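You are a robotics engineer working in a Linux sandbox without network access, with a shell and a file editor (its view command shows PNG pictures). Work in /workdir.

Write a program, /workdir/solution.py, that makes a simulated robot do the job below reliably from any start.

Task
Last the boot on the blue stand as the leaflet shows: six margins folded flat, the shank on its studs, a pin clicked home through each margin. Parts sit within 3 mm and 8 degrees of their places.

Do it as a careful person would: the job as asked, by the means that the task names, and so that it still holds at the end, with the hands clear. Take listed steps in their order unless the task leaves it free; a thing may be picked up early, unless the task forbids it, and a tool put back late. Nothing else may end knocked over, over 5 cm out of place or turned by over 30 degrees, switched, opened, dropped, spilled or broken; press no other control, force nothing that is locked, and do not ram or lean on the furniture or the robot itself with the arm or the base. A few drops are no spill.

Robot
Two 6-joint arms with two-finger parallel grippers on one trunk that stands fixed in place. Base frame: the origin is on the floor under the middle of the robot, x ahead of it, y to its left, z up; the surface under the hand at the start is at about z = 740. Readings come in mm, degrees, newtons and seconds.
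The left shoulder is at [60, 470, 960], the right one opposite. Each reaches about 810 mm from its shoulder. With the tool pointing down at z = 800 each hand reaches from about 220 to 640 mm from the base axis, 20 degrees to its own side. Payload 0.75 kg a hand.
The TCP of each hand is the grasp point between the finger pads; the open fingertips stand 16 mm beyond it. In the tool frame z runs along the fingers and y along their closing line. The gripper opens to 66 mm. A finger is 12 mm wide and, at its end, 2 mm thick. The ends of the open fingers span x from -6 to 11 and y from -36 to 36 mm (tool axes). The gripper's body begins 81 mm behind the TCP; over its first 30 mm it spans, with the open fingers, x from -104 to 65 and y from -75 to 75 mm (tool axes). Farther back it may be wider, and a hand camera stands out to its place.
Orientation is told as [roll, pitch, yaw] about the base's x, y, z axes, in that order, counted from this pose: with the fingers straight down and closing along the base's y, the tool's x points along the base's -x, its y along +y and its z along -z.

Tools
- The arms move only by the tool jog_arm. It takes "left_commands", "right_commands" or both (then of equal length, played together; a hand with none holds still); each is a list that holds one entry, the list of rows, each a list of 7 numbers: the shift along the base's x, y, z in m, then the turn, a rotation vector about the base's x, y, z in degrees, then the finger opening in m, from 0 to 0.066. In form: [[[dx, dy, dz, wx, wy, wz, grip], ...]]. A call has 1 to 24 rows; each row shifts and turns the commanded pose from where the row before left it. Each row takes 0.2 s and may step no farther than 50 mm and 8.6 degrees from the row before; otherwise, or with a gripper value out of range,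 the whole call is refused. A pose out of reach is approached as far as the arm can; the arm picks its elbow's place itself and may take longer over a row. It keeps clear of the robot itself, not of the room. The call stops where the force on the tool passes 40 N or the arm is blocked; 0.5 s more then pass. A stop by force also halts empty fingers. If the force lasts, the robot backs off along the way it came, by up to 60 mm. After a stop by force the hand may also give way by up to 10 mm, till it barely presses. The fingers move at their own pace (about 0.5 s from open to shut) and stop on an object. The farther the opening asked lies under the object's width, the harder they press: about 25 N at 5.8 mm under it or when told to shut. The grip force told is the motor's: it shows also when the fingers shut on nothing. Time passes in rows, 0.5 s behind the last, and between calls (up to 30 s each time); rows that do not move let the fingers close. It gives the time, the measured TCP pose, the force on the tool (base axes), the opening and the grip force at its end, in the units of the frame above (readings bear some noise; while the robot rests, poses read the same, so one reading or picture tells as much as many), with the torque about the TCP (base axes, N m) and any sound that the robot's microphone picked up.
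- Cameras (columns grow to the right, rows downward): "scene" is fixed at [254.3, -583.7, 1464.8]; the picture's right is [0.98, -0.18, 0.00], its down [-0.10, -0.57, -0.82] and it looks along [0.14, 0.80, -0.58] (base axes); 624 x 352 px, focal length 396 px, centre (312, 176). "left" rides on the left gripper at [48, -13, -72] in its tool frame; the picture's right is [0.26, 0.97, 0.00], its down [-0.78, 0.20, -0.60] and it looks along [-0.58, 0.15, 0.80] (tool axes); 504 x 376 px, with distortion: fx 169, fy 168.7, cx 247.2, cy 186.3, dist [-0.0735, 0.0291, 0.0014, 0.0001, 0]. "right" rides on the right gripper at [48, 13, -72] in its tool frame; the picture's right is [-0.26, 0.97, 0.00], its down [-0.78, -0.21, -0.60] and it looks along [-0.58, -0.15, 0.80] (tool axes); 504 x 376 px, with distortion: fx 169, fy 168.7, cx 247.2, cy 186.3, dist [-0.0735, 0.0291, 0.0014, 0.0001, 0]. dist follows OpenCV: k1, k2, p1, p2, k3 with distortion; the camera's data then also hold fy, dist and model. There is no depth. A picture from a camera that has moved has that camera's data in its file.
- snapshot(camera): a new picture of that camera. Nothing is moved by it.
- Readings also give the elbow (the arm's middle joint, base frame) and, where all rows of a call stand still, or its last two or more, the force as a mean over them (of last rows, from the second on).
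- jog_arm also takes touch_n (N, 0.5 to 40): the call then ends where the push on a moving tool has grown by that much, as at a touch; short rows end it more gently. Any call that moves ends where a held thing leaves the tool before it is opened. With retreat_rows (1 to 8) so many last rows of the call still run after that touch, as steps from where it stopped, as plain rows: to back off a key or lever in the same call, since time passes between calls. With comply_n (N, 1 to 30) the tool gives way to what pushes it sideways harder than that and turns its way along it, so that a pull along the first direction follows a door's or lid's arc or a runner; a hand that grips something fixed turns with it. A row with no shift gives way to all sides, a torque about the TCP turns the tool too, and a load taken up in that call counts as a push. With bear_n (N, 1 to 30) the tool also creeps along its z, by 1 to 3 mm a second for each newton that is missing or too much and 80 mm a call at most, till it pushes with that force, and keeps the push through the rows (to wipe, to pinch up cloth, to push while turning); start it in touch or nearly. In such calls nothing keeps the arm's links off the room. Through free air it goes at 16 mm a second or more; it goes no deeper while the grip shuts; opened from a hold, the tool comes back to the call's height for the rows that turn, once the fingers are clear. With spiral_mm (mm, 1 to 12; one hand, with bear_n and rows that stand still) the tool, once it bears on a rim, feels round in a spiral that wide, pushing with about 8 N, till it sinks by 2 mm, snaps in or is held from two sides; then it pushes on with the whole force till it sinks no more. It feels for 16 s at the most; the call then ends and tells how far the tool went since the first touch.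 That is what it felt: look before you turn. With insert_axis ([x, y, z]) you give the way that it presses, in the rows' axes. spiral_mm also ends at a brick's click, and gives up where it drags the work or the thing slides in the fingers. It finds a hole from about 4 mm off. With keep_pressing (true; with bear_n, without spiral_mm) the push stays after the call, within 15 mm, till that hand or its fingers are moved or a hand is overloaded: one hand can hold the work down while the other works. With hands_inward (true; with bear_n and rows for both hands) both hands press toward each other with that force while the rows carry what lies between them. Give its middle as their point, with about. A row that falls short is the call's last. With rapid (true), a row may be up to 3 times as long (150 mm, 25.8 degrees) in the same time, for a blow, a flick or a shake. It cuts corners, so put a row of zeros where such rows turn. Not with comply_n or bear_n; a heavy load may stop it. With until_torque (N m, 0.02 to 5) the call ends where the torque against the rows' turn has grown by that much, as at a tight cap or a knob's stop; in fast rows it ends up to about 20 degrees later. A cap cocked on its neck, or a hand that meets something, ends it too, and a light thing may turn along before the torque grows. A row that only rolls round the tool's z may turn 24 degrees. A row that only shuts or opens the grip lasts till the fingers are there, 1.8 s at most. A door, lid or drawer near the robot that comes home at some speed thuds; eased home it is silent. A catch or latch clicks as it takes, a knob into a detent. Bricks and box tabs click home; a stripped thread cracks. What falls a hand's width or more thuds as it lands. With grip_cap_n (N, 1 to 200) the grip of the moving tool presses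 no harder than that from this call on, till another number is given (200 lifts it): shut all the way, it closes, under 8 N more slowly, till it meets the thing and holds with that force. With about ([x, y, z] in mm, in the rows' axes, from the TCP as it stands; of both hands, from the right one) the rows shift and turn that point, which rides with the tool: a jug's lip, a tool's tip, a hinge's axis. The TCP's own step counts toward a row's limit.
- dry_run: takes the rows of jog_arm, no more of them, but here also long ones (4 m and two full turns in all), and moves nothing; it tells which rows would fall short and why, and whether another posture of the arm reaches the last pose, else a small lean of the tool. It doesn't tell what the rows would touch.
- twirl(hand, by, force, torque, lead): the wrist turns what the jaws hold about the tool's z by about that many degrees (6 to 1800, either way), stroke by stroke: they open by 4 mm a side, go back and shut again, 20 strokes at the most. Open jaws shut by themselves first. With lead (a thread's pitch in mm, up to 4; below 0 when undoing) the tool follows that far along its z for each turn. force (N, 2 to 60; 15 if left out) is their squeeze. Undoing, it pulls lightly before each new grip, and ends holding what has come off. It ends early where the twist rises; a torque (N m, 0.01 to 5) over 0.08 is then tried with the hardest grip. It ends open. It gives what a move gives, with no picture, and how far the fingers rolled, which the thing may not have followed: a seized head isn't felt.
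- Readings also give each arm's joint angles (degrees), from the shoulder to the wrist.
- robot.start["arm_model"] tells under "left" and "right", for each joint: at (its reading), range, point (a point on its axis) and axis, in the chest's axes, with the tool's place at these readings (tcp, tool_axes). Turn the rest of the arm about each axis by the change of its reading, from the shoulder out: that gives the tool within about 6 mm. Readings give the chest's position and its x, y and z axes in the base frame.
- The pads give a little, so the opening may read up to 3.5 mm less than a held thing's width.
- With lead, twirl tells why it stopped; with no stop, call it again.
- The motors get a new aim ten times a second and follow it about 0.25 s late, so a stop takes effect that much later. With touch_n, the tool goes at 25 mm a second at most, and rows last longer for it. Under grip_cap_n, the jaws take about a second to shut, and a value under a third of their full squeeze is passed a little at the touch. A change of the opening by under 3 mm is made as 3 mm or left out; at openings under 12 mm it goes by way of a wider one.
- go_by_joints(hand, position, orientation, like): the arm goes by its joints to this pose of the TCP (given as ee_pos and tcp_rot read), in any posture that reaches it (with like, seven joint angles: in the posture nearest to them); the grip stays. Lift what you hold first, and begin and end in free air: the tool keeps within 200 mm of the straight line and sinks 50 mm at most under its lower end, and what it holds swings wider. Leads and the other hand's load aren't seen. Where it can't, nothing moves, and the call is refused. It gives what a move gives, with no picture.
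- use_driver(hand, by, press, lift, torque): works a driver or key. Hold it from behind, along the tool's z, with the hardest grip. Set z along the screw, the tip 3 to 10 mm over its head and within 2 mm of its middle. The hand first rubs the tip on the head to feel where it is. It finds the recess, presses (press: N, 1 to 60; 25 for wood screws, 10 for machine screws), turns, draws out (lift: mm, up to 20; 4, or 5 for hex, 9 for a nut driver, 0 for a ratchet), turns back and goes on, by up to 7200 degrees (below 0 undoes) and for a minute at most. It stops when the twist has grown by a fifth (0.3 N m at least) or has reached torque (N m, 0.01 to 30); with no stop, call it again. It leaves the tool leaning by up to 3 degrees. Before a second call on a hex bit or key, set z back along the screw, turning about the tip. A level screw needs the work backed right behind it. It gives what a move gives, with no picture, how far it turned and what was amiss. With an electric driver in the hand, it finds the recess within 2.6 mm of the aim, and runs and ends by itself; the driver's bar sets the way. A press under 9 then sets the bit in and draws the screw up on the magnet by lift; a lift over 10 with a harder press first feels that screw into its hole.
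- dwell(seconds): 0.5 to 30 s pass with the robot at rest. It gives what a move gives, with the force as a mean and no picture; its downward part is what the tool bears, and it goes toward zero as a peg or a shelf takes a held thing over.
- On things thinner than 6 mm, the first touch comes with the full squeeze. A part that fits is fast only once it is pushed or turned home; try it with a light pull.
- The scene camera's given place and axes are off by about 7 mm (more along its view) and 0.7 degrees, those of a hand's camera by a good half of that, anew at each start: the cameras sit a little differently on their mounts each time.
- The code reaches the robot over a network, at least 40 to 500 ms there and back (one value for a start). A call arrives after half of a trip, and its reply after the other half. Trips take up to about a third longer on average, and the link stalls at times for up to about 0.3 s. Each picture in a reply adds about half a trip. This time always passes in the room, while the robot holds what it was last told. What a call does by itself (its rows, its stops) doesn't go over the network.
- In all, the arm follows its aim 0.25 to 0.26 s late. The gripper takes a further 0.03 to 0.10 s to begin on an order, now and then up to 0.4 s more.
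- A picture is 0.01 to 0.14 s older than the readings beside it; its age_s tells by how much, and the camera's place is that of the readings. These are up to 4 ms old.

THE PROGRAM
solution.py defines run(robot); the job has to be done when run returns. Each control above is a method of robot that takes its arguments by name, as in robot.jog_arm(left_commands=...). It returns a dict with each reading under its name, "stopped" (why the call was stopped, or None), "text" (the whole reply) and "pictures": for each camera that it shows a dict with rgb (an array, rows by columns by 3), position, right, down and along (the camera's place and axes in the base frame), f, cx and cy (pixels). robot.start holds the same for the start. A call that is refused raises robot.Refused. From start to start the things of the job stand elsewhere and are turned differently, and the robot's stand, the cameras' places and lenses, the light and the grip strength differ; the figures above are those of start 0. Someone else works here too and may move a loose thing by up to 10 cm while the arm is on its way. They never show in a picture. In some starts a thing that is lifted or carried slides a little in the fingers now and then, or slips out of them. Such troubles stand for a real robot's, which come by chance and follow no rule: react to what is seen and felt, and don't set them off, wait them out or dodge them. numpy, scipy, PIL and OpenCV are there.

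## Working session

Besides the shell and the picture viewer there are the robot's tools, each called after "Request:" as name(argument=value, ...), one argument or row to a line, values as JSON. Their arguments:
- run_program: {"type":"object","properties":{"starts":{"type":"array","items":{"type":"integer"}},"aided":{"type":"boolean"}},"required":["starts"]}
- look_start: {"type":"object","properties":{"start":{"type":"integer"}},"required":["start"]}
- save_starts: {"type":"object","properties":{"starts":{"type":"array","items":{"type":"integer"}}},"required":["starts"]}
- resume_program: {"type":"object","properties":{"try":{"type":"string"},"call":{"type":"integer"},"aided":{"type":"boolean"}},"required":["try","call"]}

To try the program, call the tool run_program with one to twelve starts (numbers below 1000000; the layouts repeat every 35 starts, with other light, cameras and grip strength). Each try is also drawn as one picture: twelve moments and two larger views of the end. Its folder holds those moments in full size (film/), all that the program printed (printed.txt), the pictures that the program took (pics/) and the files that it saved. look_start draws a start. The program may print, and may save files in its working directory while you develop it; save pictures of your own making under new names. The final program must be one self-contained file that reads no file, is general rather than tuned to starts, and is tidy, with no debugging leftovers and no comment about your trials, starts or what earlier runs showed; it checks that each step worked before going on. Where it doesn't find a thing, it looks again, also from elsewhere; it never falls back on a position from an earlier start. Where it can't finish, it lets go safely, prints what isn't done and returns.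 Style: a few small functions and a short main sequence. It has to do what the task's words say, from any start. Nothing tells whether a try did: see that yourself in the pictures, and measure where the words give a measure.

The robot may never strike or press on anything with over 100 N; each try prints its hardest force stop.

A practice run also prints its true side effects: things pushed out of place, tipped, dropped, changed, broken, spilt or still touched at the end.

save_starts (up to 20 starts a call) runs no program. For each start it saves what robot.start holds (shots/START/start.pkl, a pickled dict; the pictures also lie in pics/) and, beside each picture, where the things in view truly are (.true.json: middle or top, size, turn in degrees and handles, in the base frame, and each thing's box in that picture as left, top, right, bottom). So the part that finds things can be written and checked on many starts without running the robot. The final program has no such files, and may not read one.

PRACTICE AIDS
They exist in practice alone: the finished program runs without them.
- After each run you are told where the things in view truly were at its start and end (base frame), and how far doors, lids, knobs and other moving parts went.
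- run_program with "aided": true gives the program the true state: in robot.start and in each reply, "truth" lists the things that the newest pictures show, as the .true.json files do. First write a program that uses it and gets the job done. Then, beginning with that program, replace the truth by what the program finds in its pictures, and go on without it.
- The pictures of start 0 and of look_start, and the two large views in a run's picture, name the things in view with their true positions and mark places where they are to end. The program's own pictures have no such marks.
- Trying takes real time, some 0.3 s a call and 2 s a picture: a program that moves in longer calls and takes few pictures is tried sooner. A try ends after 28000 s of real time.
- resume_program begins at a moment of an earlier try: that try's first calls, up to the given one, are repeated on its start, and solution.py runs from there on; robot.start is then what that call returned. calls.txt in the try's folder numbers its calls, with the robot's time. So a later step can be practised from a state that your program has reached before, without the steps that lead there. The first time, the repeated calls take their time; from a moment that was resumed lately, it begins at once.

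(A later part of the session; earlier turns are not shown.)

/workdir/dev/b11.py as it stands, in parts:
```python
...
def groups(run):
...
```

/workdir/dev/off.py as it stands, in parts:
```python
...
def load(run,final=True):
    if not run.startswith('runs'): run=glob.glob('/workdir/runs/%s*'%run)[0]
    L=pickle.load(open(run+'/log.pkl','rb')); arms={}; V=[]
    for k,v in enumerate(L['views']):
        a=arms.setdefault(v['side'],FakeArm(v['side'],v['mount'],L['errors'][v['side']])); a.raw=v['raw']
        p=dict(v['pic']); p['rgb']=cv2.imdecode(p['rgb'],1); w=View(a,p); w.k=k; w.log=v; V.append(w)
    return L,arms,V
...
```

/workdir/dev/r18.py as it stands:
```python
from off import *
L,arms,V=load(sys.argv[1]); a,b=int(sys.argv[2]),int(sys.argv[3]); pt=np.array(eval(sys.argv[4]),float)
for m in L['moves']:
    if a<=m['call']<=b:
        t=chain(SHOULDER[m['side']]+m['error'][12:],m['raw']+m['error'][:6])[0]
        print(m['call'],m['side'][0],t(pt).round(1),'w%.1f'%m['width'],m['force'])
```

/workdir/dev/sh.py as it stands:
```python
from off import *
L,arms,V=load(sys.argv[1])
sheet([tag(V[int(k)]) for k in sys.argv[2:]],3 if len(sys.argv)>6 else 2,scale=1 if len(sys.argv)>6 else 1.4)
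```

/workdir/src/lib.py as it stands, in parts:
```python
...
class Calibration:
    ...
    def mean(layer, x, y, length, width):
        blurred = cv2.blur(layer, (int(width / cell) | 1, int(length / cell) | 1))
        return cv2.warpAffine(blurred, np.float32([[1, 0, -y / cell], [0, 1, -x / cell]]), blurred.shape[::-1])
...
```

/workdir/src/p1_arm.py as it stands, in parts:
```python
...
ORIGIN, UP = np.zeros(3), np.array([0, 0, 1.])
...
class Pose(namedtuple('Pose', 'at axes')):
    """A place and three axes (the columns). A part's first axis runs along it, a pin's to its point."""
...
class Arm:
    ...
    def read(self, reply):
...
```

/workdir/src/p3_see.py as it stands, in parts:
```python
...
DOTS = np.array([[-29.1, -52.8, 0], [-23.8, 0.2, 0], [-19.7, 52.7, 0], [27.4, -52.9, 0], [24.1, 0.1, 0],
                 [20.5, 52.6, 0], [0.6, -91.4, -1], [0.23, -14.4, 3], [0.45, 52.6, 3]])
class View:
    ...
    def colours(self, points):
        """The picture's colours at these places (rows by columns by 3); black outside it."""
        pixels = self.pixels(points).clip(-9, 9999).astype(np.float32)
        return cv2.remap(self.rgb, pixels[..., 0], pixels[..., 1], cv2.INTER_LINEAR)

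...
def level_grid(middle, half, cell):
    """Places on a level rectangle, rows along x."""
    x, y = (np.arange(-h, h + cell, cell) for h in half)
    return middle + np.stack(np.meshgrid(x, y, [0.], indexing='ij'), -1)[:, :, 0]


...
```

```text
truly, at the start (base frame, mm): steel shank middle [443.0, 80.0, 762.0], turned -90.0 degrees; red lasting pin middle [423.0, 4.0, 746.0], turned 140.0 degrees; red lasting pin middle [281.0, 90.0, 746.0], turned 82.0 degrees; red lasting pin middle [535.0, -8.0, 746.0], turned 118.0 degrees; red lasting pin middle [340.0, 50.0, 764.0], turned 38.0 degrees; red lasting pin middle [291.0, 146.0, 746.0], turned 63.0 degrees; near ball margin middle [374.0, 271.0, 926.0], turned to 77.9 degrees (shut 0.0, open 80.0); near waist margin middle [380.0, 324.0, 926.0], turned to 75.9 degrees (shut 0.0, open 80.0); near heel margin middle [384.0, 377.0, 926.0], turned to 77.1 degrees (shut 0.0, open 80.0); far waist margin middle [446.0, 324.0, 926.0], turned to 74.1 degrees (shut 0.0, open 80.0); far ball margin middle [450.0, 271.0, 926.0], turned to 76.6 degrees (shut 0.0, open 80.0); far heel margin middle [442.0, 377.0, 926.0], turned to 74.5 degrees (shut 0.0, open 80.0); press bar middle [288.0, -445.0, 746.0], turned -90.0 degrees; brass wing nut middle [528.0, -385.0, 750.0], turned -110.0 degrees; orange heel lift middle [320.0, -630.0, 744.0], turned -83.0 degrees; black top piece middle [498.0, -630.0, 744.0], turned -91.0 degrees
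truly, at the end (base frame, mm): steel shank middle [413.0, 344.0, 919.0], turned 90.0 degrees; red lasting pin middle [384.0, 271.0, 923.0], turned 80.0 degrees; red lasting pin middle [440.0, 271.0, 923.0], turned 92.0 degrees; red lasting pin middle [389.0, 325.0, 923.0], turned 77.0 degrees; red lasting pin middle [393.0, 377.0, 923.0], turned 35.0 degrees; red lasting pin middle [433.0, 377.0, 923.0], turned 99.0 degrees; red lasting pin middle [437.0, 324.0, 923.0], turned 99.0 degrees; near heel margin middle [391.0, 377.0, 917.0], turned to -0.0 degrees (shut 0.0, open 80.0); far heel margin middle [435.0, 377.0, 917.0], turned to -0.0 degrees (shut 0.0, open 80.0); near waist margin middle [387.0, 323.0, 917.0], turned to -0.0 degrees (shut 0.0, open 80.0); far waist margin middle [439.0, 323.0, 917.0], turned to -0.0 degrees (shut 0.0, open 80.0); near ball margin middle [382.0, 271.0, 917.0], turned to -0.0 degrees (shut 0.0, open 80.0); far ball margin middle [443.0, 271.0, 917.0], turned to -0.0 degrees (shut 0.0, open 80.0); press bar middle [288.0, -445.0, 746.0], turned -90.0 degrees; orange heel lift middle [320.0, -630.0, 744.0], turned -83.0 degrees; orange flannel middle [354.0, 710.0, 759.0], its own corners [[268.0, 705.0, 741.0], [362.0, 641.0, 742.0], [458.0, 708.0, 742.0], [291.0, 797.0, 745.0]], 30% lying open
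truly, parts that move: near ball margin turns from 0 (shut) to 80 (open) degrees: 77.9 at the start, -0 to 77.9 on the way, -0 at the end; near waist margin turns from 0 (shut) to 80 (open) degrees: 75.9 at the start, -0 to 75.9 on the way, -0 at the end; near heel margin turns from 0 (shut) to 80 (open) degrees: 77.1 at the start, -0 to 77.1 on the way, -0 at the end; far waist margin turns from 0 (shut) to 80 (open) degrees: 74.1 at the start, -0 to 74.1 on the way, -0 at the end; far ball margin turns from 0 (shut) to 80 (open) degrees: 76.6 at the start, -0 to 76.6 on the way, -0 at the end; far heel margin turns from 0 (shut) to 80 (open) degrees: 74.5 at the start, -0 to 74.5 on the way, -0 at the end
.0, 56.0, 771.0] y32.0 t11
[585 1113s] spot_pin v90 by [0. 0. 0.] at [396.8 375.9 957.3] TRUE [393.0, 375.0, 958.0] y34.0 t2
[592 1122s] TEXT ['heard: snap']
[593 1122s] spot_pin v91 by [ 0.5 -0.   0. ] at [396.3 377.3 922.7] TRUE [393.0, 376.0, 924.0] y34.0 t3
[595 1125s]   depth -1.6
[595 1125s] pin_sinks True h-90 t35 from [ 0.2 -0.3] to [0.4 0.1] 6:6.9 9:3.9 12:2.4 15:-1.0 15:-1.1
[604 1140s] final [[-24.0, -0.4, 12.1], [24.6, -0.6, 11.7], [20.9, 52.7, 12.2], [27.5, -54.3, 11.8], [-29.0, -54.5, 12.0], [-19.8, 52.7, 12.7]]
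[609 1150s] DONE
[609 1150s] END real 850 s, cpu 43 s, 95 pictures

start 247: the program ran to its end; ended at 1478 s after 796 calls; force stops 0; side effects: none; picture: runs/037_start247/film.png
truly, at the start (base frame, mm): steel shank middle [475.0, -90.0, 762.0], turned -87.0 degrees; red lasting pin middle [407.0, 48.0, 750.0], turned -144.0 degrees; red lasting pin middle [286.0, 0.0, 746.0], turned -175.0 degrees; red lasting pin middle [445.0, -209.0, 746.0], turned -38.0 degrees; red lasting pin middle [517.0, -198.0, 746.0], turned 174.0 degrees; red lasting pin middle [539.0, -56.0, 746.0], turned -90.0 degrees; near ball margin middle [424.0, 121.0, 926.0], turned to 77.9 degrees (shut 0.0, open 80.0); near waist margin middle [430.0, 174.0, 926.0], turned to 75.9 degrees (shut 0.0, open 80.0); near heel margin middle [434.0, 227.0, 926.0], turned to 77.1 degrees (shut 0.0, open 80.0); far ball margin middle [500.0, 121.0, 926.0], turned to 76.6 degrees (shut 0.0, open 80.0); far waist margin middle [496.0, 174.0, 926.0], turned to 74.1 degrees (shut 0.0, open 80.0); far heel margin middle [492.0, 227.0, 926.0], turned to 74.5 degrees (shut 0.0, open 80.0); pin block middle [430.0, -93.0, 750.0], turned -87.0 degrees; orange heel lift middle [460.0, -320.0, 744.0], turned -88.0 degrees
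truly, at the end (base frame, mm): steel shank middle [463.0, 193.0, 919.0], turned -91.0 degrees; red lasting pin middle [483.0, 227.0, 923.0], turned 75.0 degrees; red lasting pin middle [490.0, 121.0, 923.0], turned 78.0 degrees; red lasting pin middle [487.0, 174.0, 923.0], turned 170.0 degrees; red lasting pin middle [434.0, 121.0, 923.0], turned 102.0 degrees; red lasting pin middle [439.0, 174.0, 923.0], turned 76.0 degrees; red lasting pin middle [443.0, 226.0, 923.0], turned 83.0 degrees; near heel margin middle [441.0, 227.0, 917.0], turned to -0.0 degrees (shut 0.0, open 80.0); orange flannel middle [404.0, 559.0, 759.0], its own corners [[318.0, 555.0, 741.0], [412.0, 491.0, 742.0], [508.0, 558.0, 742.0], [342.0, 647.0, 745.0]], 30% lying open; far heel margin middle [485.0, 227.0, 917.0], turned to -0.0 degrees (shut 0.0, open 80.0); brown heel lift middle [369.0, -410.0, 744.0], turned -100.0 degrees; near waist margin middle [437.0, 173.0, 917.0], turned to -0.0 degrees (shut 0.0, open 80.0); press bar middle [338.0, -595.0, 746.0], turned -90.0 degrees; far waist margin middle [489.0, 173.0, 917.0], turned to -0.0 degrees (shut 0.0, open 80.0); near ball margin middle [432.0, 121.0, 917.0], turned to -0.0 degrees (shut 0.0, open 80.0); orange heel lift middle [460.0, -320.0, 744.0], turned -88.0 degrees
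truly, parts that move: near ball margin turns from 0 (shut) to 80 (open) degrees: 77.9 at the start, -0 to 77.9 on the way, -0 at the end; near waist margin turns from 0 (shut) to 80 (open) degrees: 75.9 at the start, -0 to 75.9 on the way, -0 at the end; near heel margin turns from 0 (shut) to 80 (open) degrees: 77.1 at the start, -0 to 77.1 on the way, -0 at the end; far ball margin turns from 0 (shut) to 80 (open) degrees: 76.6 at the start, -0 to 76.6 on the way, -0 at the end; far waist margin turns from 0 (shut) to 80 (open) degrees: 74.1 at the start, -0 to 74.1 on the way, -0 at the end; far heel margin turns from 0 (shut) to 80 (open) degrees: 74.5 at the start, -0 to 74.5 on the way, -0 at the end
171.0 t90
[767 1438s] spot_pin v122 by [ 0.8 -0.3  0. ] at [452.2 227.5 953.1] TRUE [445.0, 226.0, 953.0] y83.0 t3
[779 1449s] spot_pin v123 by [-0.  -0.5 -0. ] at [450.3 227.3 926.7] TRUE [443.0, 226.0, 927.0] y83.0 t3
[781 1452s] TEXT ['heard: snap']
[782 1453s]   depth -0.5
[782 1453s] pin_sinks True h-90 t55 from [ 0.1 -0.5] to [ 0.4 -0.1] 6:7.3 9:4.7 12:3.9 15:3.3 18:-0.5 18:-0.5
[791 1468s] final [[20.3, 53.1, 12.6], [-24.1, 0.2, 12.8], [-20.1, 52.1, 13.8], [23.6, 0.1, 13.2], [-28.6, -55.5, 10.2], [26.8, -52.6, 12.7]]
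[796 1478s] DONE
[796 1478s] END real 1053 s, cpu 60 s, 127 pictures

start 193: the program ran to its end; ended at 1697 s after 950 calls; force stops 0; side effects: none; picture: runs/037_start193/film.png
truly, at the start (base frame, mm): steel shank middle [493.0, -70.0, 762.0], turned -90.0 degrees; red lasting pin middle [561.0, -187.0, 746.0], turned -151.0 degrees; red lasting pin middle [500.0, -169.0, 746.0], turned 62.0 degrees; red lasting pin middle [300.0, 41.0, 746.0], turned -180.0 degrees; red lasting pin middle [348.0, 60.0, 746.0], turned -13.0 degrees; red lasting pin middle [337.0, -53.0, 746.0], turned 63.0 degrees; near ball margin middle [424.0, 121.0, 926.0], turned to 77.9 degrees (shut 0.0, open 80.0); near waist margin middle [430.0, 174.0, 926.0], turned to 75.9 degrees (shut 0.0, open 80.0); near heel margin middle [434.0, 227.0, 926.0], turned to 77.1 degrees (shut 0.0, open 80.0); far ball margin middle [500.0, 121.0, 926.0], turned to 76.6 degrees (shut 0.0, open 80.0); far waist margin middle [496.0, 174.0, 926.0], turned to 74.1 degrees (shut 0.0, open 80.0); far heel margin middle [492.0, 227.0, 926.0], turned to 74.5 degrees (shut 0.0, open 80.0); pin block middle [448.0, -70.0, 750.0], turned -90.0 degrees
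truly, at the end (base frame, mm): steel shank middle [463.0, 194.0, 919.0], turned -90.0 degrees; red lasting pin middle [561.0, -187.0, 746.0], turned -151.0 degrees; red lasting pin middle [500.0, -169.0, 746.0], turned 62.0 degrees; red lasting pin middle [317.0, 143.0, 746.0], turned -169.0 degrees; red lasting pin middle [300.0, 41.0, 746.0], turned -180.0 degrees; red lasting pin middle [348.0, 60.0, 746.0], turned -13.0 degrees; red lasting pin middle [337.0, -53.0, 746.0], turned 63.0 degrees; near heel margin middle [441.0, 227.0, 917.0], turned to -0.0 degrees (shut 0.0, open 80.0); far heel margin middle [485.0, 227.0, 918.0], turned to 1.5 degrees (shut 0.0, open 80.0); brown heel lift middle [369.0, -410.0, 744.0], turned -100.0 degrees; near waist margin middle [437.0, 173.0, 918.0], turned to 0.1 degrees (shut 0.0, open 80.0); press bar middle [338.0, -595.0, 746.0], turned -90.0 degrees; far waist margin middle [489.0, 173.0, 917.0], turned to -0.0 degrees (shut 0.0, open 80.0); near ball margin middle [432.0, 121.0, 917.0], turned to -0.0 degrees (shut 0.0, open 80.0); orange heel lift middle [460.0, -320.0, 744.0], turned -88.0 degrees; far ball margin middle [493.0, 121.0, 918.0], turned to 0.9 degrees (shut 0.0, open 80.0)
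truly, parts that move: near ball margin turns from 0 (shut) to 80 (open) degrees: 77.9 at the start, -0 to 77.9 on the way, -0 at the end; near waist margin turns from 0 (shut) to 80 (open) degrees: 75.9 at the start, -0 to 75.9 on the way, 0.1 at the end; near heel margin turns from 0 (shut) to 80 (open) degrees: 77.1 at the start, -0 to 77.1 on the way, -0 at the end; far ball margin turns from 0 (shut) to 80 (open) degrees: 76.6 at the start, 0 to 76.6 on the way, 0.9 at the end; far waist margin turns from 0 (shut) to 80 (open) degrees: 74.1 at the start, -0 to 74.1 on the way, -0 at the end; far heel margin turns from 0 (shut) to 80 (open) degrees: 74.5 at the start, -0 to 74.5 on the way, 1.5 at the end
9.4, 919.4]
[924 1655s] shank_sinks True 1.4 at [-0.2  0.1]
[936 1673s]   touch left [923.0, 923.0]
[939 1676s] press_on (False, np.float64(-1.9439967910426503))10:1.9
[945 1687s]   best_shank 3 2.37 [474.  197.7 918. ] y-90 e0
[945 1687s] studs_show v206 False
[945 1687s] studs_show v207 False
[945 1687s] studs_show v208 False
[945 1687s]   TROUBLE in set_shank the shank is not on its studs
set_shank, attempt 8: the shank is not on its studs
Stopped, as the shank is not on its studs. Not done: the shank, 6 of the pins.
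[950 1697s] NOT DONE
[950 1697s] END real 1159 s, cpu 98 s, 209 pictures

start 385: the program ran to its end; ended at 1187 s after 595 calls; force stops 1, the hardest at 40 N; side effects: none; picture: runs/037_start385/film.png
truly, at the start (base frame, mm): steel shank middle [493.0, 30.0, 762.0], turned -90.0 degrees; red lasting pin middle [311.0, 7.0, 746.0], turned 83.0 degrees; red lasting pin middle [574.0, 115.0, 746.0], turned -91.0 degrees; red lasting pin middle [384.0, -57.0, 746.0], turned 104.0 degrees; red lasting pin middle [323.0, 118.0, 746.0], turned -60.0 degrees; red lasting pin middle [454.0, -105.0, 746.0], turned -177.0 degrees; red lasting pin middle [297.0, 186.0, 746.0], turned 150.0 degrees; near heel margin middle [434.0, 327.0, 926.0], turned to 77.1 degrees (shut 0.0, open 80.0); far heel margin middle [492.0, 327.0, 926.0], turned to 74.5 degrees (shut 0.0, open 80.0); near waist margin middle [430.0, 274.0, 926.0], turned to 75.9 degrees (shut 0.0, open 80.0); far waist margin middle [496.0, 274.0, 926.0], turned to 74.1 degrees (shut 0.0, open 80.0); near ball margin middle [424.0, 221.0, 926.0], turned to 77.9 degrees (shut 0.0, open 80.0); far ball margin middle [500.0, 221.0, 926.0], turned to 76.6 degrees (shut 0.0, open 80.0); press bar middle [338.0, -495.0, 746.0], turned -90.0 degrees; brown heel lift middle [369.0, -310.0, 744.0], turned -100.0 degrees; brass wing nut middle [578.0, -435.0, 750.0], turned -110.0 degrees
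truly, at the end (base frame, mm): steel shank middle [463.0, 293.0, 919.0], turned 89.0 degrees; red lasting pin middle [487.0, 275.0, 923.0], turned 33.0 degrees; red lasting pin middle [434.0, 222.0, 923.0], turned 79.0 degrees; red lasting pin middle [439.0, 274.0, 923.0], turned 31.0 degrees; red lasting pin middle [483.0, 327.0, 923.0], turned 169.0 degrees; red lasting pin middle [443.0, 326.0, 923.0], turned 107.0 degrees; red lasting pin middle [490.0, 221.0, 923.0], turned 93.0 degrees; near heel margin middle [441.0, 327.0, 917.0], turned to -0.0 degrees (shut 0.0, open 80.0); far heel margin middle [485.0, 327.0, 917.0], turned to -0.0 degrees (shut 0.0, open 80.0); near waist margin middle [437.0, 273.0, 917.0], turned to -0.0 degrees (shut 0.0, open 80.0); far waist margin middle [489.0, 273.0, 917.0], turned to -0.0 degrees (shut 0.0, open 80.0); near ball margin middle [432.0, 221.0, 917.0], turned to -0.0 degrees (shut 0.0, open 80.0); press bar middle [338.0, -495.0, 746.0], turned -90.0 degrees; far ball margin middle [493.0, 221.0, 917.0], turned to -0.0 degrees (shut 0.0, open 80.0); orange flannel middle [404.0, 660.0, 759.0], its own corners [[318.0, 655.0, 741.0], [412.0, 591.0, 742.0], [508.0, 658.0, 742.0], [341.0, 747.0, 745.0]], 30% lying open; brown heel lift middle [369.0, -310.0, 744.0], turned -100.0 degrees
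truly, parts that move: near heel margin turns from 0 (shut) to 80 (open) degrees: 77.1 at the start, -0 to 77.1 on the way, -0 at the end; far heel margin turns from 0 (shut) to 80 (open) degrees: 74.5 at the start, -0 to 74.5 on the way, -0 at the end; near waist margin turns from 0 (shut) to 80 (open) degrees: 75.9 at the start, -0 to 75.9 on the way, -0 at the end; far waist margin turns from 0 (shut) to 80 (open) degrees: 74.1 at the start, -0 to 74.1 on the way, -0 at the end; near ball margin turns from 0 (shut) to 80 (open) degrees: 77.9 at the start, -0 to 77.9 on the way, -0 at the end; far ball margin turns from 0 (shut) to 80 (open) degrees: 76.6 at the start, -0 to 76.6 on the way, -0 at the end
[566 1139s] spot_pin v83 by [-0.3 -0.5  0. ] at [443.1 328.2 936.6] TRUE [441.0, 327.0, 937.0] y107.0 t6
[576 1150s] spot_pin v84 by [ 0.  -0.8  0. ] at [445.  326.4 927.1] TRUE [443.0, 325.0, 927.0] y107.0 t6
[580 1157s] TEXT ['heard: snap']
[581 1158s]   depth 0.0
[581 1158s] pin_sinks True h-89 t54 from [ 1.9 -1.1] to [ 0.1 -0.4] 6:7.1 9:5.0 12:4.2 15:3.7 18:3.4 21:3.0 24:0.0 21:0.0
[590 1176s] final [[23.5, 0.8, 14.1], [20.1, 52.8, 12.0], [-24.4, -0.4, 12.2], [-29.2, -53.6, 12.3], [27.3, -54.5, 12.0], [-20.0, 52.3, 12.9]]
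[595 1186s] DONE
[595 1186s] END real 824 s, cpu 38 s, 88 pictures

start 364: the program ran to its end; ended at 1448 s after 792 calls; force stops 3, the hardest at 40 N; side effects: none; picture: runs/037_start364/film.png
truly, at the start (base frame, mm): steel shank middle [455.0, -21.0, 762.0], turned -89.0 degrees; red lasting pin middle [485.0, 66.0, 746.0], turned -85.0 degrees; red lasting pin middle [377.0, 66.0, 750.0], turned -67.0 degrees; red lasting pin middle [254.0, -23.0, 746.0], turned -87.0 degrees; red lasting pin middle [531.0, 87.0, 746.0], turned -133.0 degrees; red lasting pin middle [293.0, 144.0, 746.0], turned 48.0 degrees; red lasting pin middle [311.0, -116.0, 746.0], turned -155.0 degrees; near ball margin middle [374.0, 171.0, 926.0], turned to 77.9 degrees (shut 0.0, open 80.0); near waist margin middle [380.0, 224.0, 926.0], turned to 75.9 degrees (shut 0.0, open 80.0); near heel margin middle [384.0, 277.0, 926.0], turned to 77.1 degrees (shut 0.0, open 80.0); far ball margin middle [450.0, 171.0, 926.0], turned to 76.6 degrees (shut 0.0, open 80.0); far waist margin middle [446.0, 224.0, 926.0], turned to 74.1 degrees (shut 0.0, open 80.0); far heel margin middle [442.0, 277.0, 926.0], turned to 74.5 degrees (shut 0.0, open 80.0); pin block middle [410.0, -21.0, 750.0], turned -89.0 degrees; orange heel lift middle [410.0, -270.0, 744.0], turned -88.0 degrees; brown heel lift middle [319.0, -360.0, 744.0], turned -100.0 degrees
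truly, at the end (base frame, mm): steel shank middle [414.0, 243.0, 919.0], turned 90.0 degrees; red lasting pin middle [433.0, 277.0, 923.0], turned 89.0 degrees; red lasting pin middle [393.0, 277.0, 923.0], turned 101.0 degrees; red lasting pin middle [440.0, 171.0, 923.0], turned 111.0 degrees; red lasting pin middle [384.0, 171.0, 923.0], turned 124.0 degrees; red lasting pin middle [437.0, 224.0, 923.0], turned 165.0 degrees; red lasting pin middle [389.0, 224.0, 924.0], turned 119.0 degrees; near heel margin middle [391.0, 277.0, 917.0], turned to -0.0 degrees (shut 0.0, open 80.0); far heel margin middle [435.0, 277.0, 917.0], turned to -0.0 degrees (shut 0.0, open 80.0); near waist margin middle [387.0, 223.0, 918.0], turned to 0.0 degrees (shut 0.0, open 80.0); press bar middle [288.0, -545.0, 746.0], turned -90.0 degrees; far waist margin middle [439.0, 223.0, 917.0], turned to -0.0 degrees (shut 0.0, open 80.0); brown heel lift middle [319.0, -360.0, 744.0], turned -100.0 degrees; near ball margin middle [382.0, 171.0, 917.0], turned to -0.0 degrees (shut 0.0, open 80.0); orange flannel middle [354.0, 609.0, 759.0], its own corners [[269.0, 605.0, 741.0], [362.0, 541.0, 742.0], [458.0, 608.0, 742.0], [292.0, 697.0, 745.0]], 30% lying open; far ball margin middle [443.0, 171.0, 917.0], turned to -0.0 degrees (shut 0.0, open 80.0)
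truly, parts that move: near ball margin turns from 0 (shut) to 80 (open) degrees: 77.9 at the start, -0 to 77.9 on the way, -0 at the end; near waist margin turns from 0 (shut) to 80 (open) degrees: 75.9 at the start, -0 to 75.9 on the way, 0 at the end; near heel margin turns from 0 (shut) to 80 (open) degrees: 77.1 at the start, 0 to 77.1 on the way, -0 at the end; far ball margin turns from 0 (shut) to 80 (open) degrees: 76.6 at the start, -0 to 76.6 on the way, -0 at the end; far waist margin turns from 0 (shut) to 80 (open) degrees: 74.1 at the start, -0 to 74.1 on the way, -0 at the end; far heel margin turns from 0 (shut) to 80 (open) degrees: 74.5 at the start, -0 to 74.5 on the way, -0 at the end
0.0 t90
[766 1408s] spot_pin v132 by [-0.8 -0.3  0. ] at [385.3 278.3 955.7] TRUE [394.0, 273.0, 956.0] y101.0 t2
[774 1417s] spot_pin v133 by [ 0.5 -0.5  0. ] at [382.5 280.3 926.4] TRUE [393.0, 276.0, 927.0] y102.0 t4
[776 1420s] TEXT ['heard: snap']
[777 1421s]   depth -1.3
[777 1421s] pin_sinks True h-91 t55 from [0.2 0.2] to [-0.7  1. ] 6:8.0 9:5.5 12:3.5 15:2.7 18:-0.7 18:-0.8
[786 1437s] final [[23.8, -0.2, 11.8], [20.5, 52.5, 11.8], [-20.5, 52.7, 13.9], [-23.9, -0.4, 13.4], [-29.3, -54.4, 12.0], [26.8, -53.8, 12.1]]
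[792 1448s] DONE
[792 1448s] END real 1016 s, cpu 51 s, 137 pictures

start 378: the program ran to its end; ended at 1189 s after 685 calls; force stops 0; side effects: none; picture: runs/037_start378/film.png
truly, at the start (base frame, mm): steel shank middle [493.0, -20.0, 762.0], turned -90.0 degrees; red lasting pin middle [641.0, 188.0, 746.0], turned 139.0 degrees; red lasting pin middle [579.0, -53.0, 746.0], turned 180.0 degrees; red lasting pin middle [293.0, -52.0, 746.0], turned -97.0 degrees; red lasting pin middle [555.0, 67.0, 746.0], turned -35.0 degrees; red lasting pin middle [458.0, 11.0, 752.0], turned -27.0 degrees; red lasting pin middle [309.0, 31.0, 746.0], turned 5.0 degrees; near ball margin middle [424.0, 171.0, 926.0], turned to 77.9 degrees (shut 0.0, open 80.0); near waist margin middle [430.0, 224.0, 926.0], turned to 75.9 degrees (shut 0.0, open 80.0); near heel margin middle [434.0, 277.0, 926.0], turned to 77.1 degrees (shut 0.0, open 80.0); far waist margin middle [496.0, 224.0, 926.0], turned to 74.1 degrees (shut 0.0, open 80.0); far ball margin middle [500.0, 171.0, 926.0], turned to 76.6 degrees (shut 0.0, open 80.0); far heel margin middle [492.0, 277.0, 926.0], turned to 74.5 degrees (shut 0.0, open 80.0); pin block middle [448.0, -20.0, 750.0], turned -90.0 degrees; orange heel lift middle [460.0, -270.0, 744.0], turned -88.0 degrees; brown heel lift middle [369.0, -360.0, 744.0], turned -100.0 degrees
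truly, at the end (base frame, mm): steel shank middle [463.0, 244.0, 919.0], turned -90.0 degrees; red lasting pin middle [483.0, 277.0, 923.0], turned 88.0 degrees; red lasting pin middle [439.0, 224.0, 923.0], turned 126.0 degrees; red lasting pin middle [490.0, 171.0, 923.0], turned 89.0 degrees; red lasting pin middle [434.0, 171.0, 923.0], turned 57.0 degrees; red lasting pin middle [443.0, 276.0, 923.0], turned 102.0 degrees; red lasting pin middle [487.0, 224.0, 923.0], turned 102.0 degrees; near heel margin middle [441.0, 277.0, 917.0], turned to -0.0 degrees (shut 0.0, open 80.0); far heel margin middle [485.0, 277.0, 917.0], turned to -0.0 degrees (shut 0.0, open 80.0); near waist margin middle [437.0, 223.0, 917.0], turned to -0.0 degrees (shut 0.0, open 80.0); orange flannel middle [404.0, 609.0, 759.0], its own corners [[319.0, 605.0, 741.0], [412.0, 541.0, 742.0], [508.0, 608.0, 742.0], [342.0, 697.0, 745.0]], 30% lying open; far waist margin middle [489.0, 223.0, 917.0], turned to -0.0 degrees (shut 0.0, open 80.0); press bar middle [338.0, -545.0, 746.0], turned -90.0 degrees; near ball margin middle [432.0, 171.0, 917.0], turned to -0.0 degrees (shut 0.0, open 80.0); brown heel lift middle [369.0, -360.0, 744.0], turned -100.0 degrees; far ball margin middle [493.0, 171.0, 917.0], turned to -0.0 degrees (shut 0.0, open 80.0)
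truly, parts that move: near ball margin turns from 0 (shut) to 80 (open) degrees: 77.9 at the start, -0 to 77.9 on the way, -0 at the end; near waist margin turns from 0 (shut) to 80 (open) degrees: 75.9 at the start, -0 to 75.9 on the way, -0 at the end; near heel margin turns from 0 (shut) to 80 (open) degrees: 77.1 at the start, -0 to 77.1 on the way, -0 at the end; far waist margin turns from 0 (shut) to 80 (open) degrees: 74.1 at the start, -0 to 74.1 on the way, -0 at the end; far ball margin turns from 0 (shut) to 80 (open) degrees: 76.6 at the start, -0 to 76.6 on the way, -0 at the end; far heel margin turns from 0 (shut) to 80 (open) degrees: 74.5 at the start, -0 to 74.5 on the way, -0 at the end
 y5.0 t90
[656 1150s] spot_pin v100 by [ 4.5 -0.5 -0. ] at [450.5 276.6 949.6] TRUE [445.0, 276.0, 949.0] y102.0 t1
[668 1162s] spot_pin v101 by [ 0.  -0.5 -0. ] at [448.1 276.3 927.5] TRUE [443.0, 276.0, 927.0] y102.0 t4
[670 1164s] TEXT ['heard: snap']
[671 1165s]   depth 0.1
[671 1165s] pin_sinks True h-90 t55 from [-0.1 -0.8] to [-0.1 -0.2] 6:8.4 9:6.0 12:4.7 15:3.9 18:0.1 18:0.1
[680 1181s] final [[24.1, -0.8, 12.5], [20.7, 52.4, 12.5], [-24.0, -0.3, 12.5], [-20.3, 52.2, 13.7], [-27.8, -56.0, 11.2], [27.0, -53.5, 12.6]]
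[685 1189s] DONE
[685 1189s] END real 856 s, cpu 48 s, 105 pictures
```

```bash
cd /workdir && for r in 037_start612; do echo "== $r"; grep '^\[' runs/$r/printed.txt | grep 'locate_\|rake \|take \|TROUBLE\|lay_down\|survey\|shift_block\|TEXT\|spot_shank' | sed 's/ shaft \[[^]]*\]//; s/ pins \[.*//' | cut -c1-170 | head -32; done; echo; grep '^\[' runs/037_start193/printed.txt | grep 'studs_show\|TROUBLE\|best_shank 3\|shank_sinks' | head -24 | cut -c1-140; cd dev; python sh.py 037_start193 206 207 208
```

```text
== 037_start612
[57 124s] survey v26 shank [541.7 -19.  762. ] y-87 e0 block [541.7 -19.  762. ] y-90 e0
[131 265s] locate_pin v30 [587.9  63.5 744.8] y-174 e0 TRUE [583.0, 60.0, 746.0] y-174.0 t90
[142 283s] shift_block h80 t45 tip [474.8 -23.4 780.7]
[171 346s] survey v43 shank [509.6 -20.5 762. ] y-93 e0 block [510.9 -21.2 762. ] y-91 e0
[176 363s] locate_pin v45 [587.9  63.6 744.3] y-174 e0 TRUE [583.0, 60.0, 746.0] y-174.0 t90
[182 382s] locate_shank v47 [510.6 -20.5 760. ] y-91 e0 TRUE [512.0, -22.0, 762.0] y-91.0 t0
[185 391s] spot_shank v48 by [0.5 0.5 0. ]
[198 407s] take right h-91 t-42 w12.5 held [35.3  0.  39.9] a-138 TRUE [512.0, -22.0, 762.0] y-91.0 t0
[243 501s] rake [588.  64. 744.]
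[283 586s] survey v61 shank [ 481.7 -188.6  742. ] y-81 e0 block [510.9 -21.2 762. ] y-91 e0
[289 609s] locate_pin v63 [596.6   1.2 744.9] y-160 e0 TRUE [593.0, -3.0, 746.0] y-69.0 t90
[301 626s] take right h32 t45 w10.5 held [ 5.2 -0.  11.1] a-46 TRUE [593.0, -3.0, 746.0] y-69.0 t90
[309 643s] lay_down right h100 t46 [391.6  92.9 746. ] y-80 e0
[314 655s]   TROUBLE in locate_shank the shank is not plain to see
[346 724s] survey v79 shank [ 481.7 -188.6  742. ] y-81 e0 block [510.9 -21.2 762. ] y-91 e0
[353 750s]   TROUBLE in locate_shank the shank is not plain to see
[387 822s] survey v94 shank [ 480.1 -190.9  742. ] y-81 e0 block [510.9 -21.2 762. ] y-91 e0
[393 847s]   TROUBLE in locate_shank the shank is not plain to see
[426 919s] survey v109 shank [ 483.7 -188.3  742. ] y-81 e0 block [510.9 -21.2 762. ] y-91 e0
[431 936s]   TROUBLE in locate_shank the shank is not plain to see
[464 1006s] survey v124 shank [ 480.1 -190.9  742. ] y-81 e0 block [510.9 -21.2 762. ] y-91 e0
[470 1032s]   TROUBLE in locate_shank the shank is not plain to see
[504 1102s] survey v139 shank [ 479.7 -188.9  742. ] y-81 e0 block [510.9 -21.2 762. ] y-91 e0
[508 1118s]   TROUBLE in locate_shank the shank is not plain to see
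[541 1187s] survey v154 shank [511.6 -18.6 742. ] y-87 e0 block [510.9 -21.2 762. ] y-91 e0
[548 1217s] locate_shank v156 [515.3 -20.1 742. ] y-84 e0 TRUE [515.0, -20.0, 755.0] y-88.0 t17
[548 1217s]   TROUBLE in cheapest no hand gets a grip on the shank
[582 1290s] survey v169 shank [ 481.4 -186.6  742. ] y-81 e0 block [510.9 -21.2 762. ] y-91 e0
[589 1316s]   TROUBLE in locate_shank the shank is not plain to see

[308 582s] shank_sinks True 0.5 at [-0.1  0.5]
[329 614s]   best_shank 3 2.29 [474.  197.2 918. ] y-90 e0
[329 614s] studs_show v57 False
[329 614s] studs_show v58 False
[329 614s] studs_show v59 False
[329 614s]   TROUBLE in set_shank the shank is not on its studs
[419 778s] shank_sinks False 7.2 at [ 0.7 -1.3]
[426 785s] shank_sinks False 7.5 at [-0.2  0.3]
[437 796s] shank_sinks True 1.9 at [0.6 2.7]
[458 828s]   best_shank 3 2.27 [474.5 197.2 918. ] y-90 e0
[458 828s] studs_show v83 False
[458 828s] studs_show v84 False
[458 828s] studs_show v85 False
[458 828s]   TROUBLE in set_shank the shank is not on its studs
[517 934s] shank_sinks True 1.3 at [0.2 0.4]
[535 963s]   best_shank 3 2.21 [473.5 197.2 918. ] y-90 e0
[535 963s] studs_show v103 False
[535 963s] studs_show v104 False
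[535 963s] studs_show v105 False
[535 963s]   TROUBLE in set_shank the shank is not on its studs
[608 1097s] shank_sinks True 1.9 at [-0.5  0.2]
[627 1126s]   best_shank 3 2.20 [473.  198.2 918. ] y-90 e0
[627 1126s] studs_show v126 False
[627 1126s] studs_show v127 False
```

View /workdir/v/a.png

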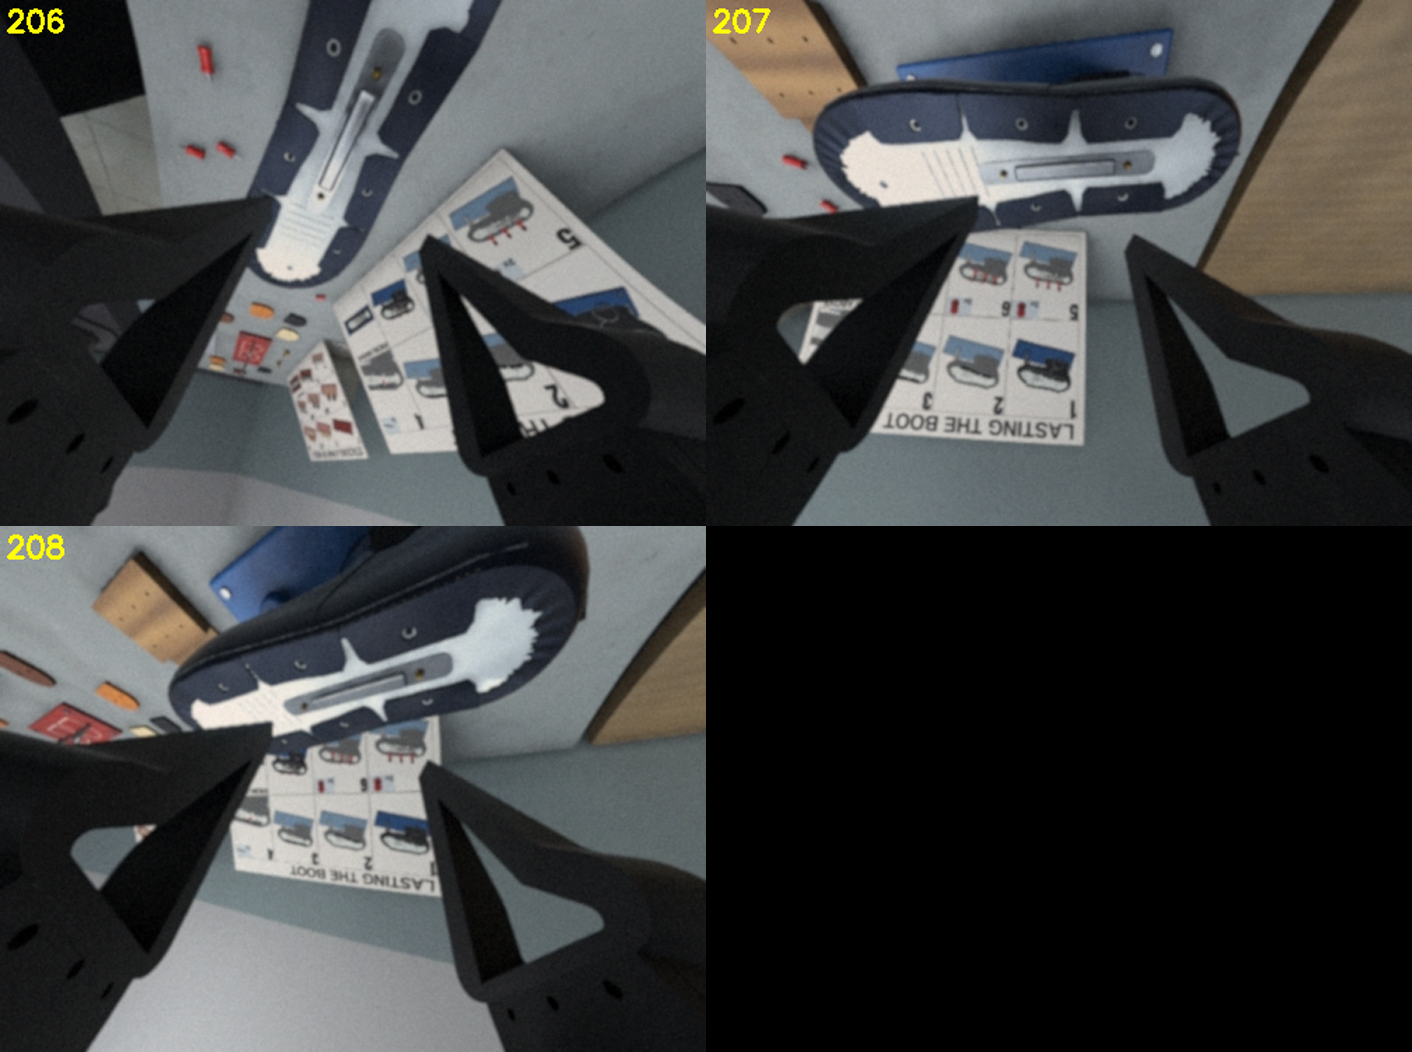

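```bash
cd /workdir/dev && cat > r24.py <<'E'
from off import *
import re,os
rows=[]
for run in sorted(glob.glob('/workdir/runs/03[0-7]_*')):
    txt=open(run+'/printed.txt').read()
    ks=[int(k) for k in re.findall(r'studs_show v(\d+)',txt)]
    if not ks or not os.path.exists(run+'/log.pkl'): continue
    try: L,arms,V=load(run[9:])
    except Exception as e: print(run,e); continue
    if 'boot' not in L: continue
    boot=Pose(*L['boot']); groups=sorted({k for k in ks if k-1 not in ks or (k-3 in ks and k-2 in ks and False)})
    for k in groups[:2]:
        out=[];rel=[]
        for v in V[k:k+3]:
            def tint(c): return (c[..., :2].mean(-1) - c[..., 2]) / (c.mean(-1) + 30)
            out.append([tint(v.colours(level_grid(boot(s+2*UP),(1.5,1.5),.5))).max() for s in DOTS[7:]])
            rel.append([tint(v.colours(level_grid(boot(s+2*UP),(1.5,1.5),.5))).max()-np.median(tint(v.colours(level_grid(boot(s+2*UP),(5,7),.5)))) for s in DOTS[7:]])
        T=[t for v in V[k:k+3] for t in v.log['truth'] or [] if 'shank' in t['name']]
        out=np.array(out); rel=np.array(rel)
        print(run[14:],k,'abs %.2f'%out.min(1).max(),'each',out.max(0),'rel',rel.max(0),'mean',rel.mean(0),T and (T[0]['centre'][2],T[0]['yaw'],T[0]['tilt']))
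E
python r24.py
```

```text
/workdir/runs/030_start100 [Errno 2] No such file or directory: 'runs/030_start100/log.pkl'
/workdir/runs/030_start101 [Errno 2] No such file or directory: 'runs/030_start101/log.pkl'
/workdir/runs/030_start103 [Errno 2] No such file or directory: 'runs/030_start103/log.pkl'
/workdir/runs/030_start104 [Errno 2] No such file or directory: 'runs/030_start104/log.pkl'
/workdir/runs/030_start79 [Errno 2] No such file or directory: 'runs/030_start79/log.pkl'
/workdir/runs/030_start83 [Errno 2] No such file or directory: 'runs/030_start83/log.pkl'
/workdir/runs/030_start88 [Errno 2] No such file or directory: 'runs/030_start88/log.pkl'
/workdir/runs/030_start90 [Errno 2] No such file or directory: 'runs/030_start90/log.pkl'
/workdir/runs/030_start92 [Errno 2] No such file or directory: 'runs/030_start92/log.pkl'
/workdir/runs/030_start93 [Errno 2] No such file or directory: 'runs/030_start93/log.pkl'
/workdir/runs/030_start94 [Errno 2] No such file or directory: 'runs/030_start94/log.pkl'
/workdir/runs/030_start96 [Errno 2] No such file or directory: 'runs/030_start96/log.pkl'Traceback (most recent call last):
  File "/workdir/dev/r24.py", line 5, in <module>
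    txt=open(run+'/printed.txt').read()
        ~~~~^^^^^^^^^^^^^^^^^^^^
FileNotFoundError: [Errno 2] No such file or directory: '/workdir/runs/031_start19/printed.txt'
```

```bash
cd /workdir/dev && python sh.py 037_start612 48 155 156 61 && python r18.py 037_start612 243 258 TIP 2>&1 | tail -20
```

```text
243 r [552.3 -41.7 800.5] w12.5 [ 13.7   7.6 -13.2]
244 r [518.  -56.1 922.2] w12.5 [-16.3  -9.7   1.8]
245 r [509.5 -60.7 793.3] w12.5 [-16.8 -10.1   6.1]
246 r [512.1 -61.6 764.9] w12.5 [-15.8  -9.1   8. ]
247 r [509.6 -59.6 764.9] w12.5 [-12.9  -6.4   5.1]
248 r [508.9 -59.9 764.3] w12.5 [-12.6  -7.6   5.7]
249 r [509.6 -59.4 764.1] w12.5 [-17.7 -10.2   5.2]
250 r [509.8 -59.3 764.1] w12.5 [-2.5 -1.6  4.4]
251 r [509.6 -60.1 759.2] w12.5 [1.5 0.6 7.5]
252 r [509.7 -60.2 759.4] w12.5 [-12.5  -5.2   2. ]
253 r [510.  -60.2 759.7] w27.3 [-12.   -6.    1.8]
254 r [507.8 -62.  782.5] w27.3 [ 17.8  10.2 -10.3]
255 r [ 290.  -468.2 1038.2] w27.3 [12.6  1.9  4. ]
256 l [522.3 240.2 958.8] w65.9 [-18.5   8.3  -3.6]
258 l [512.  243.2 965.1] w65.9 [ 2.7 -0.1 -6.3]
```

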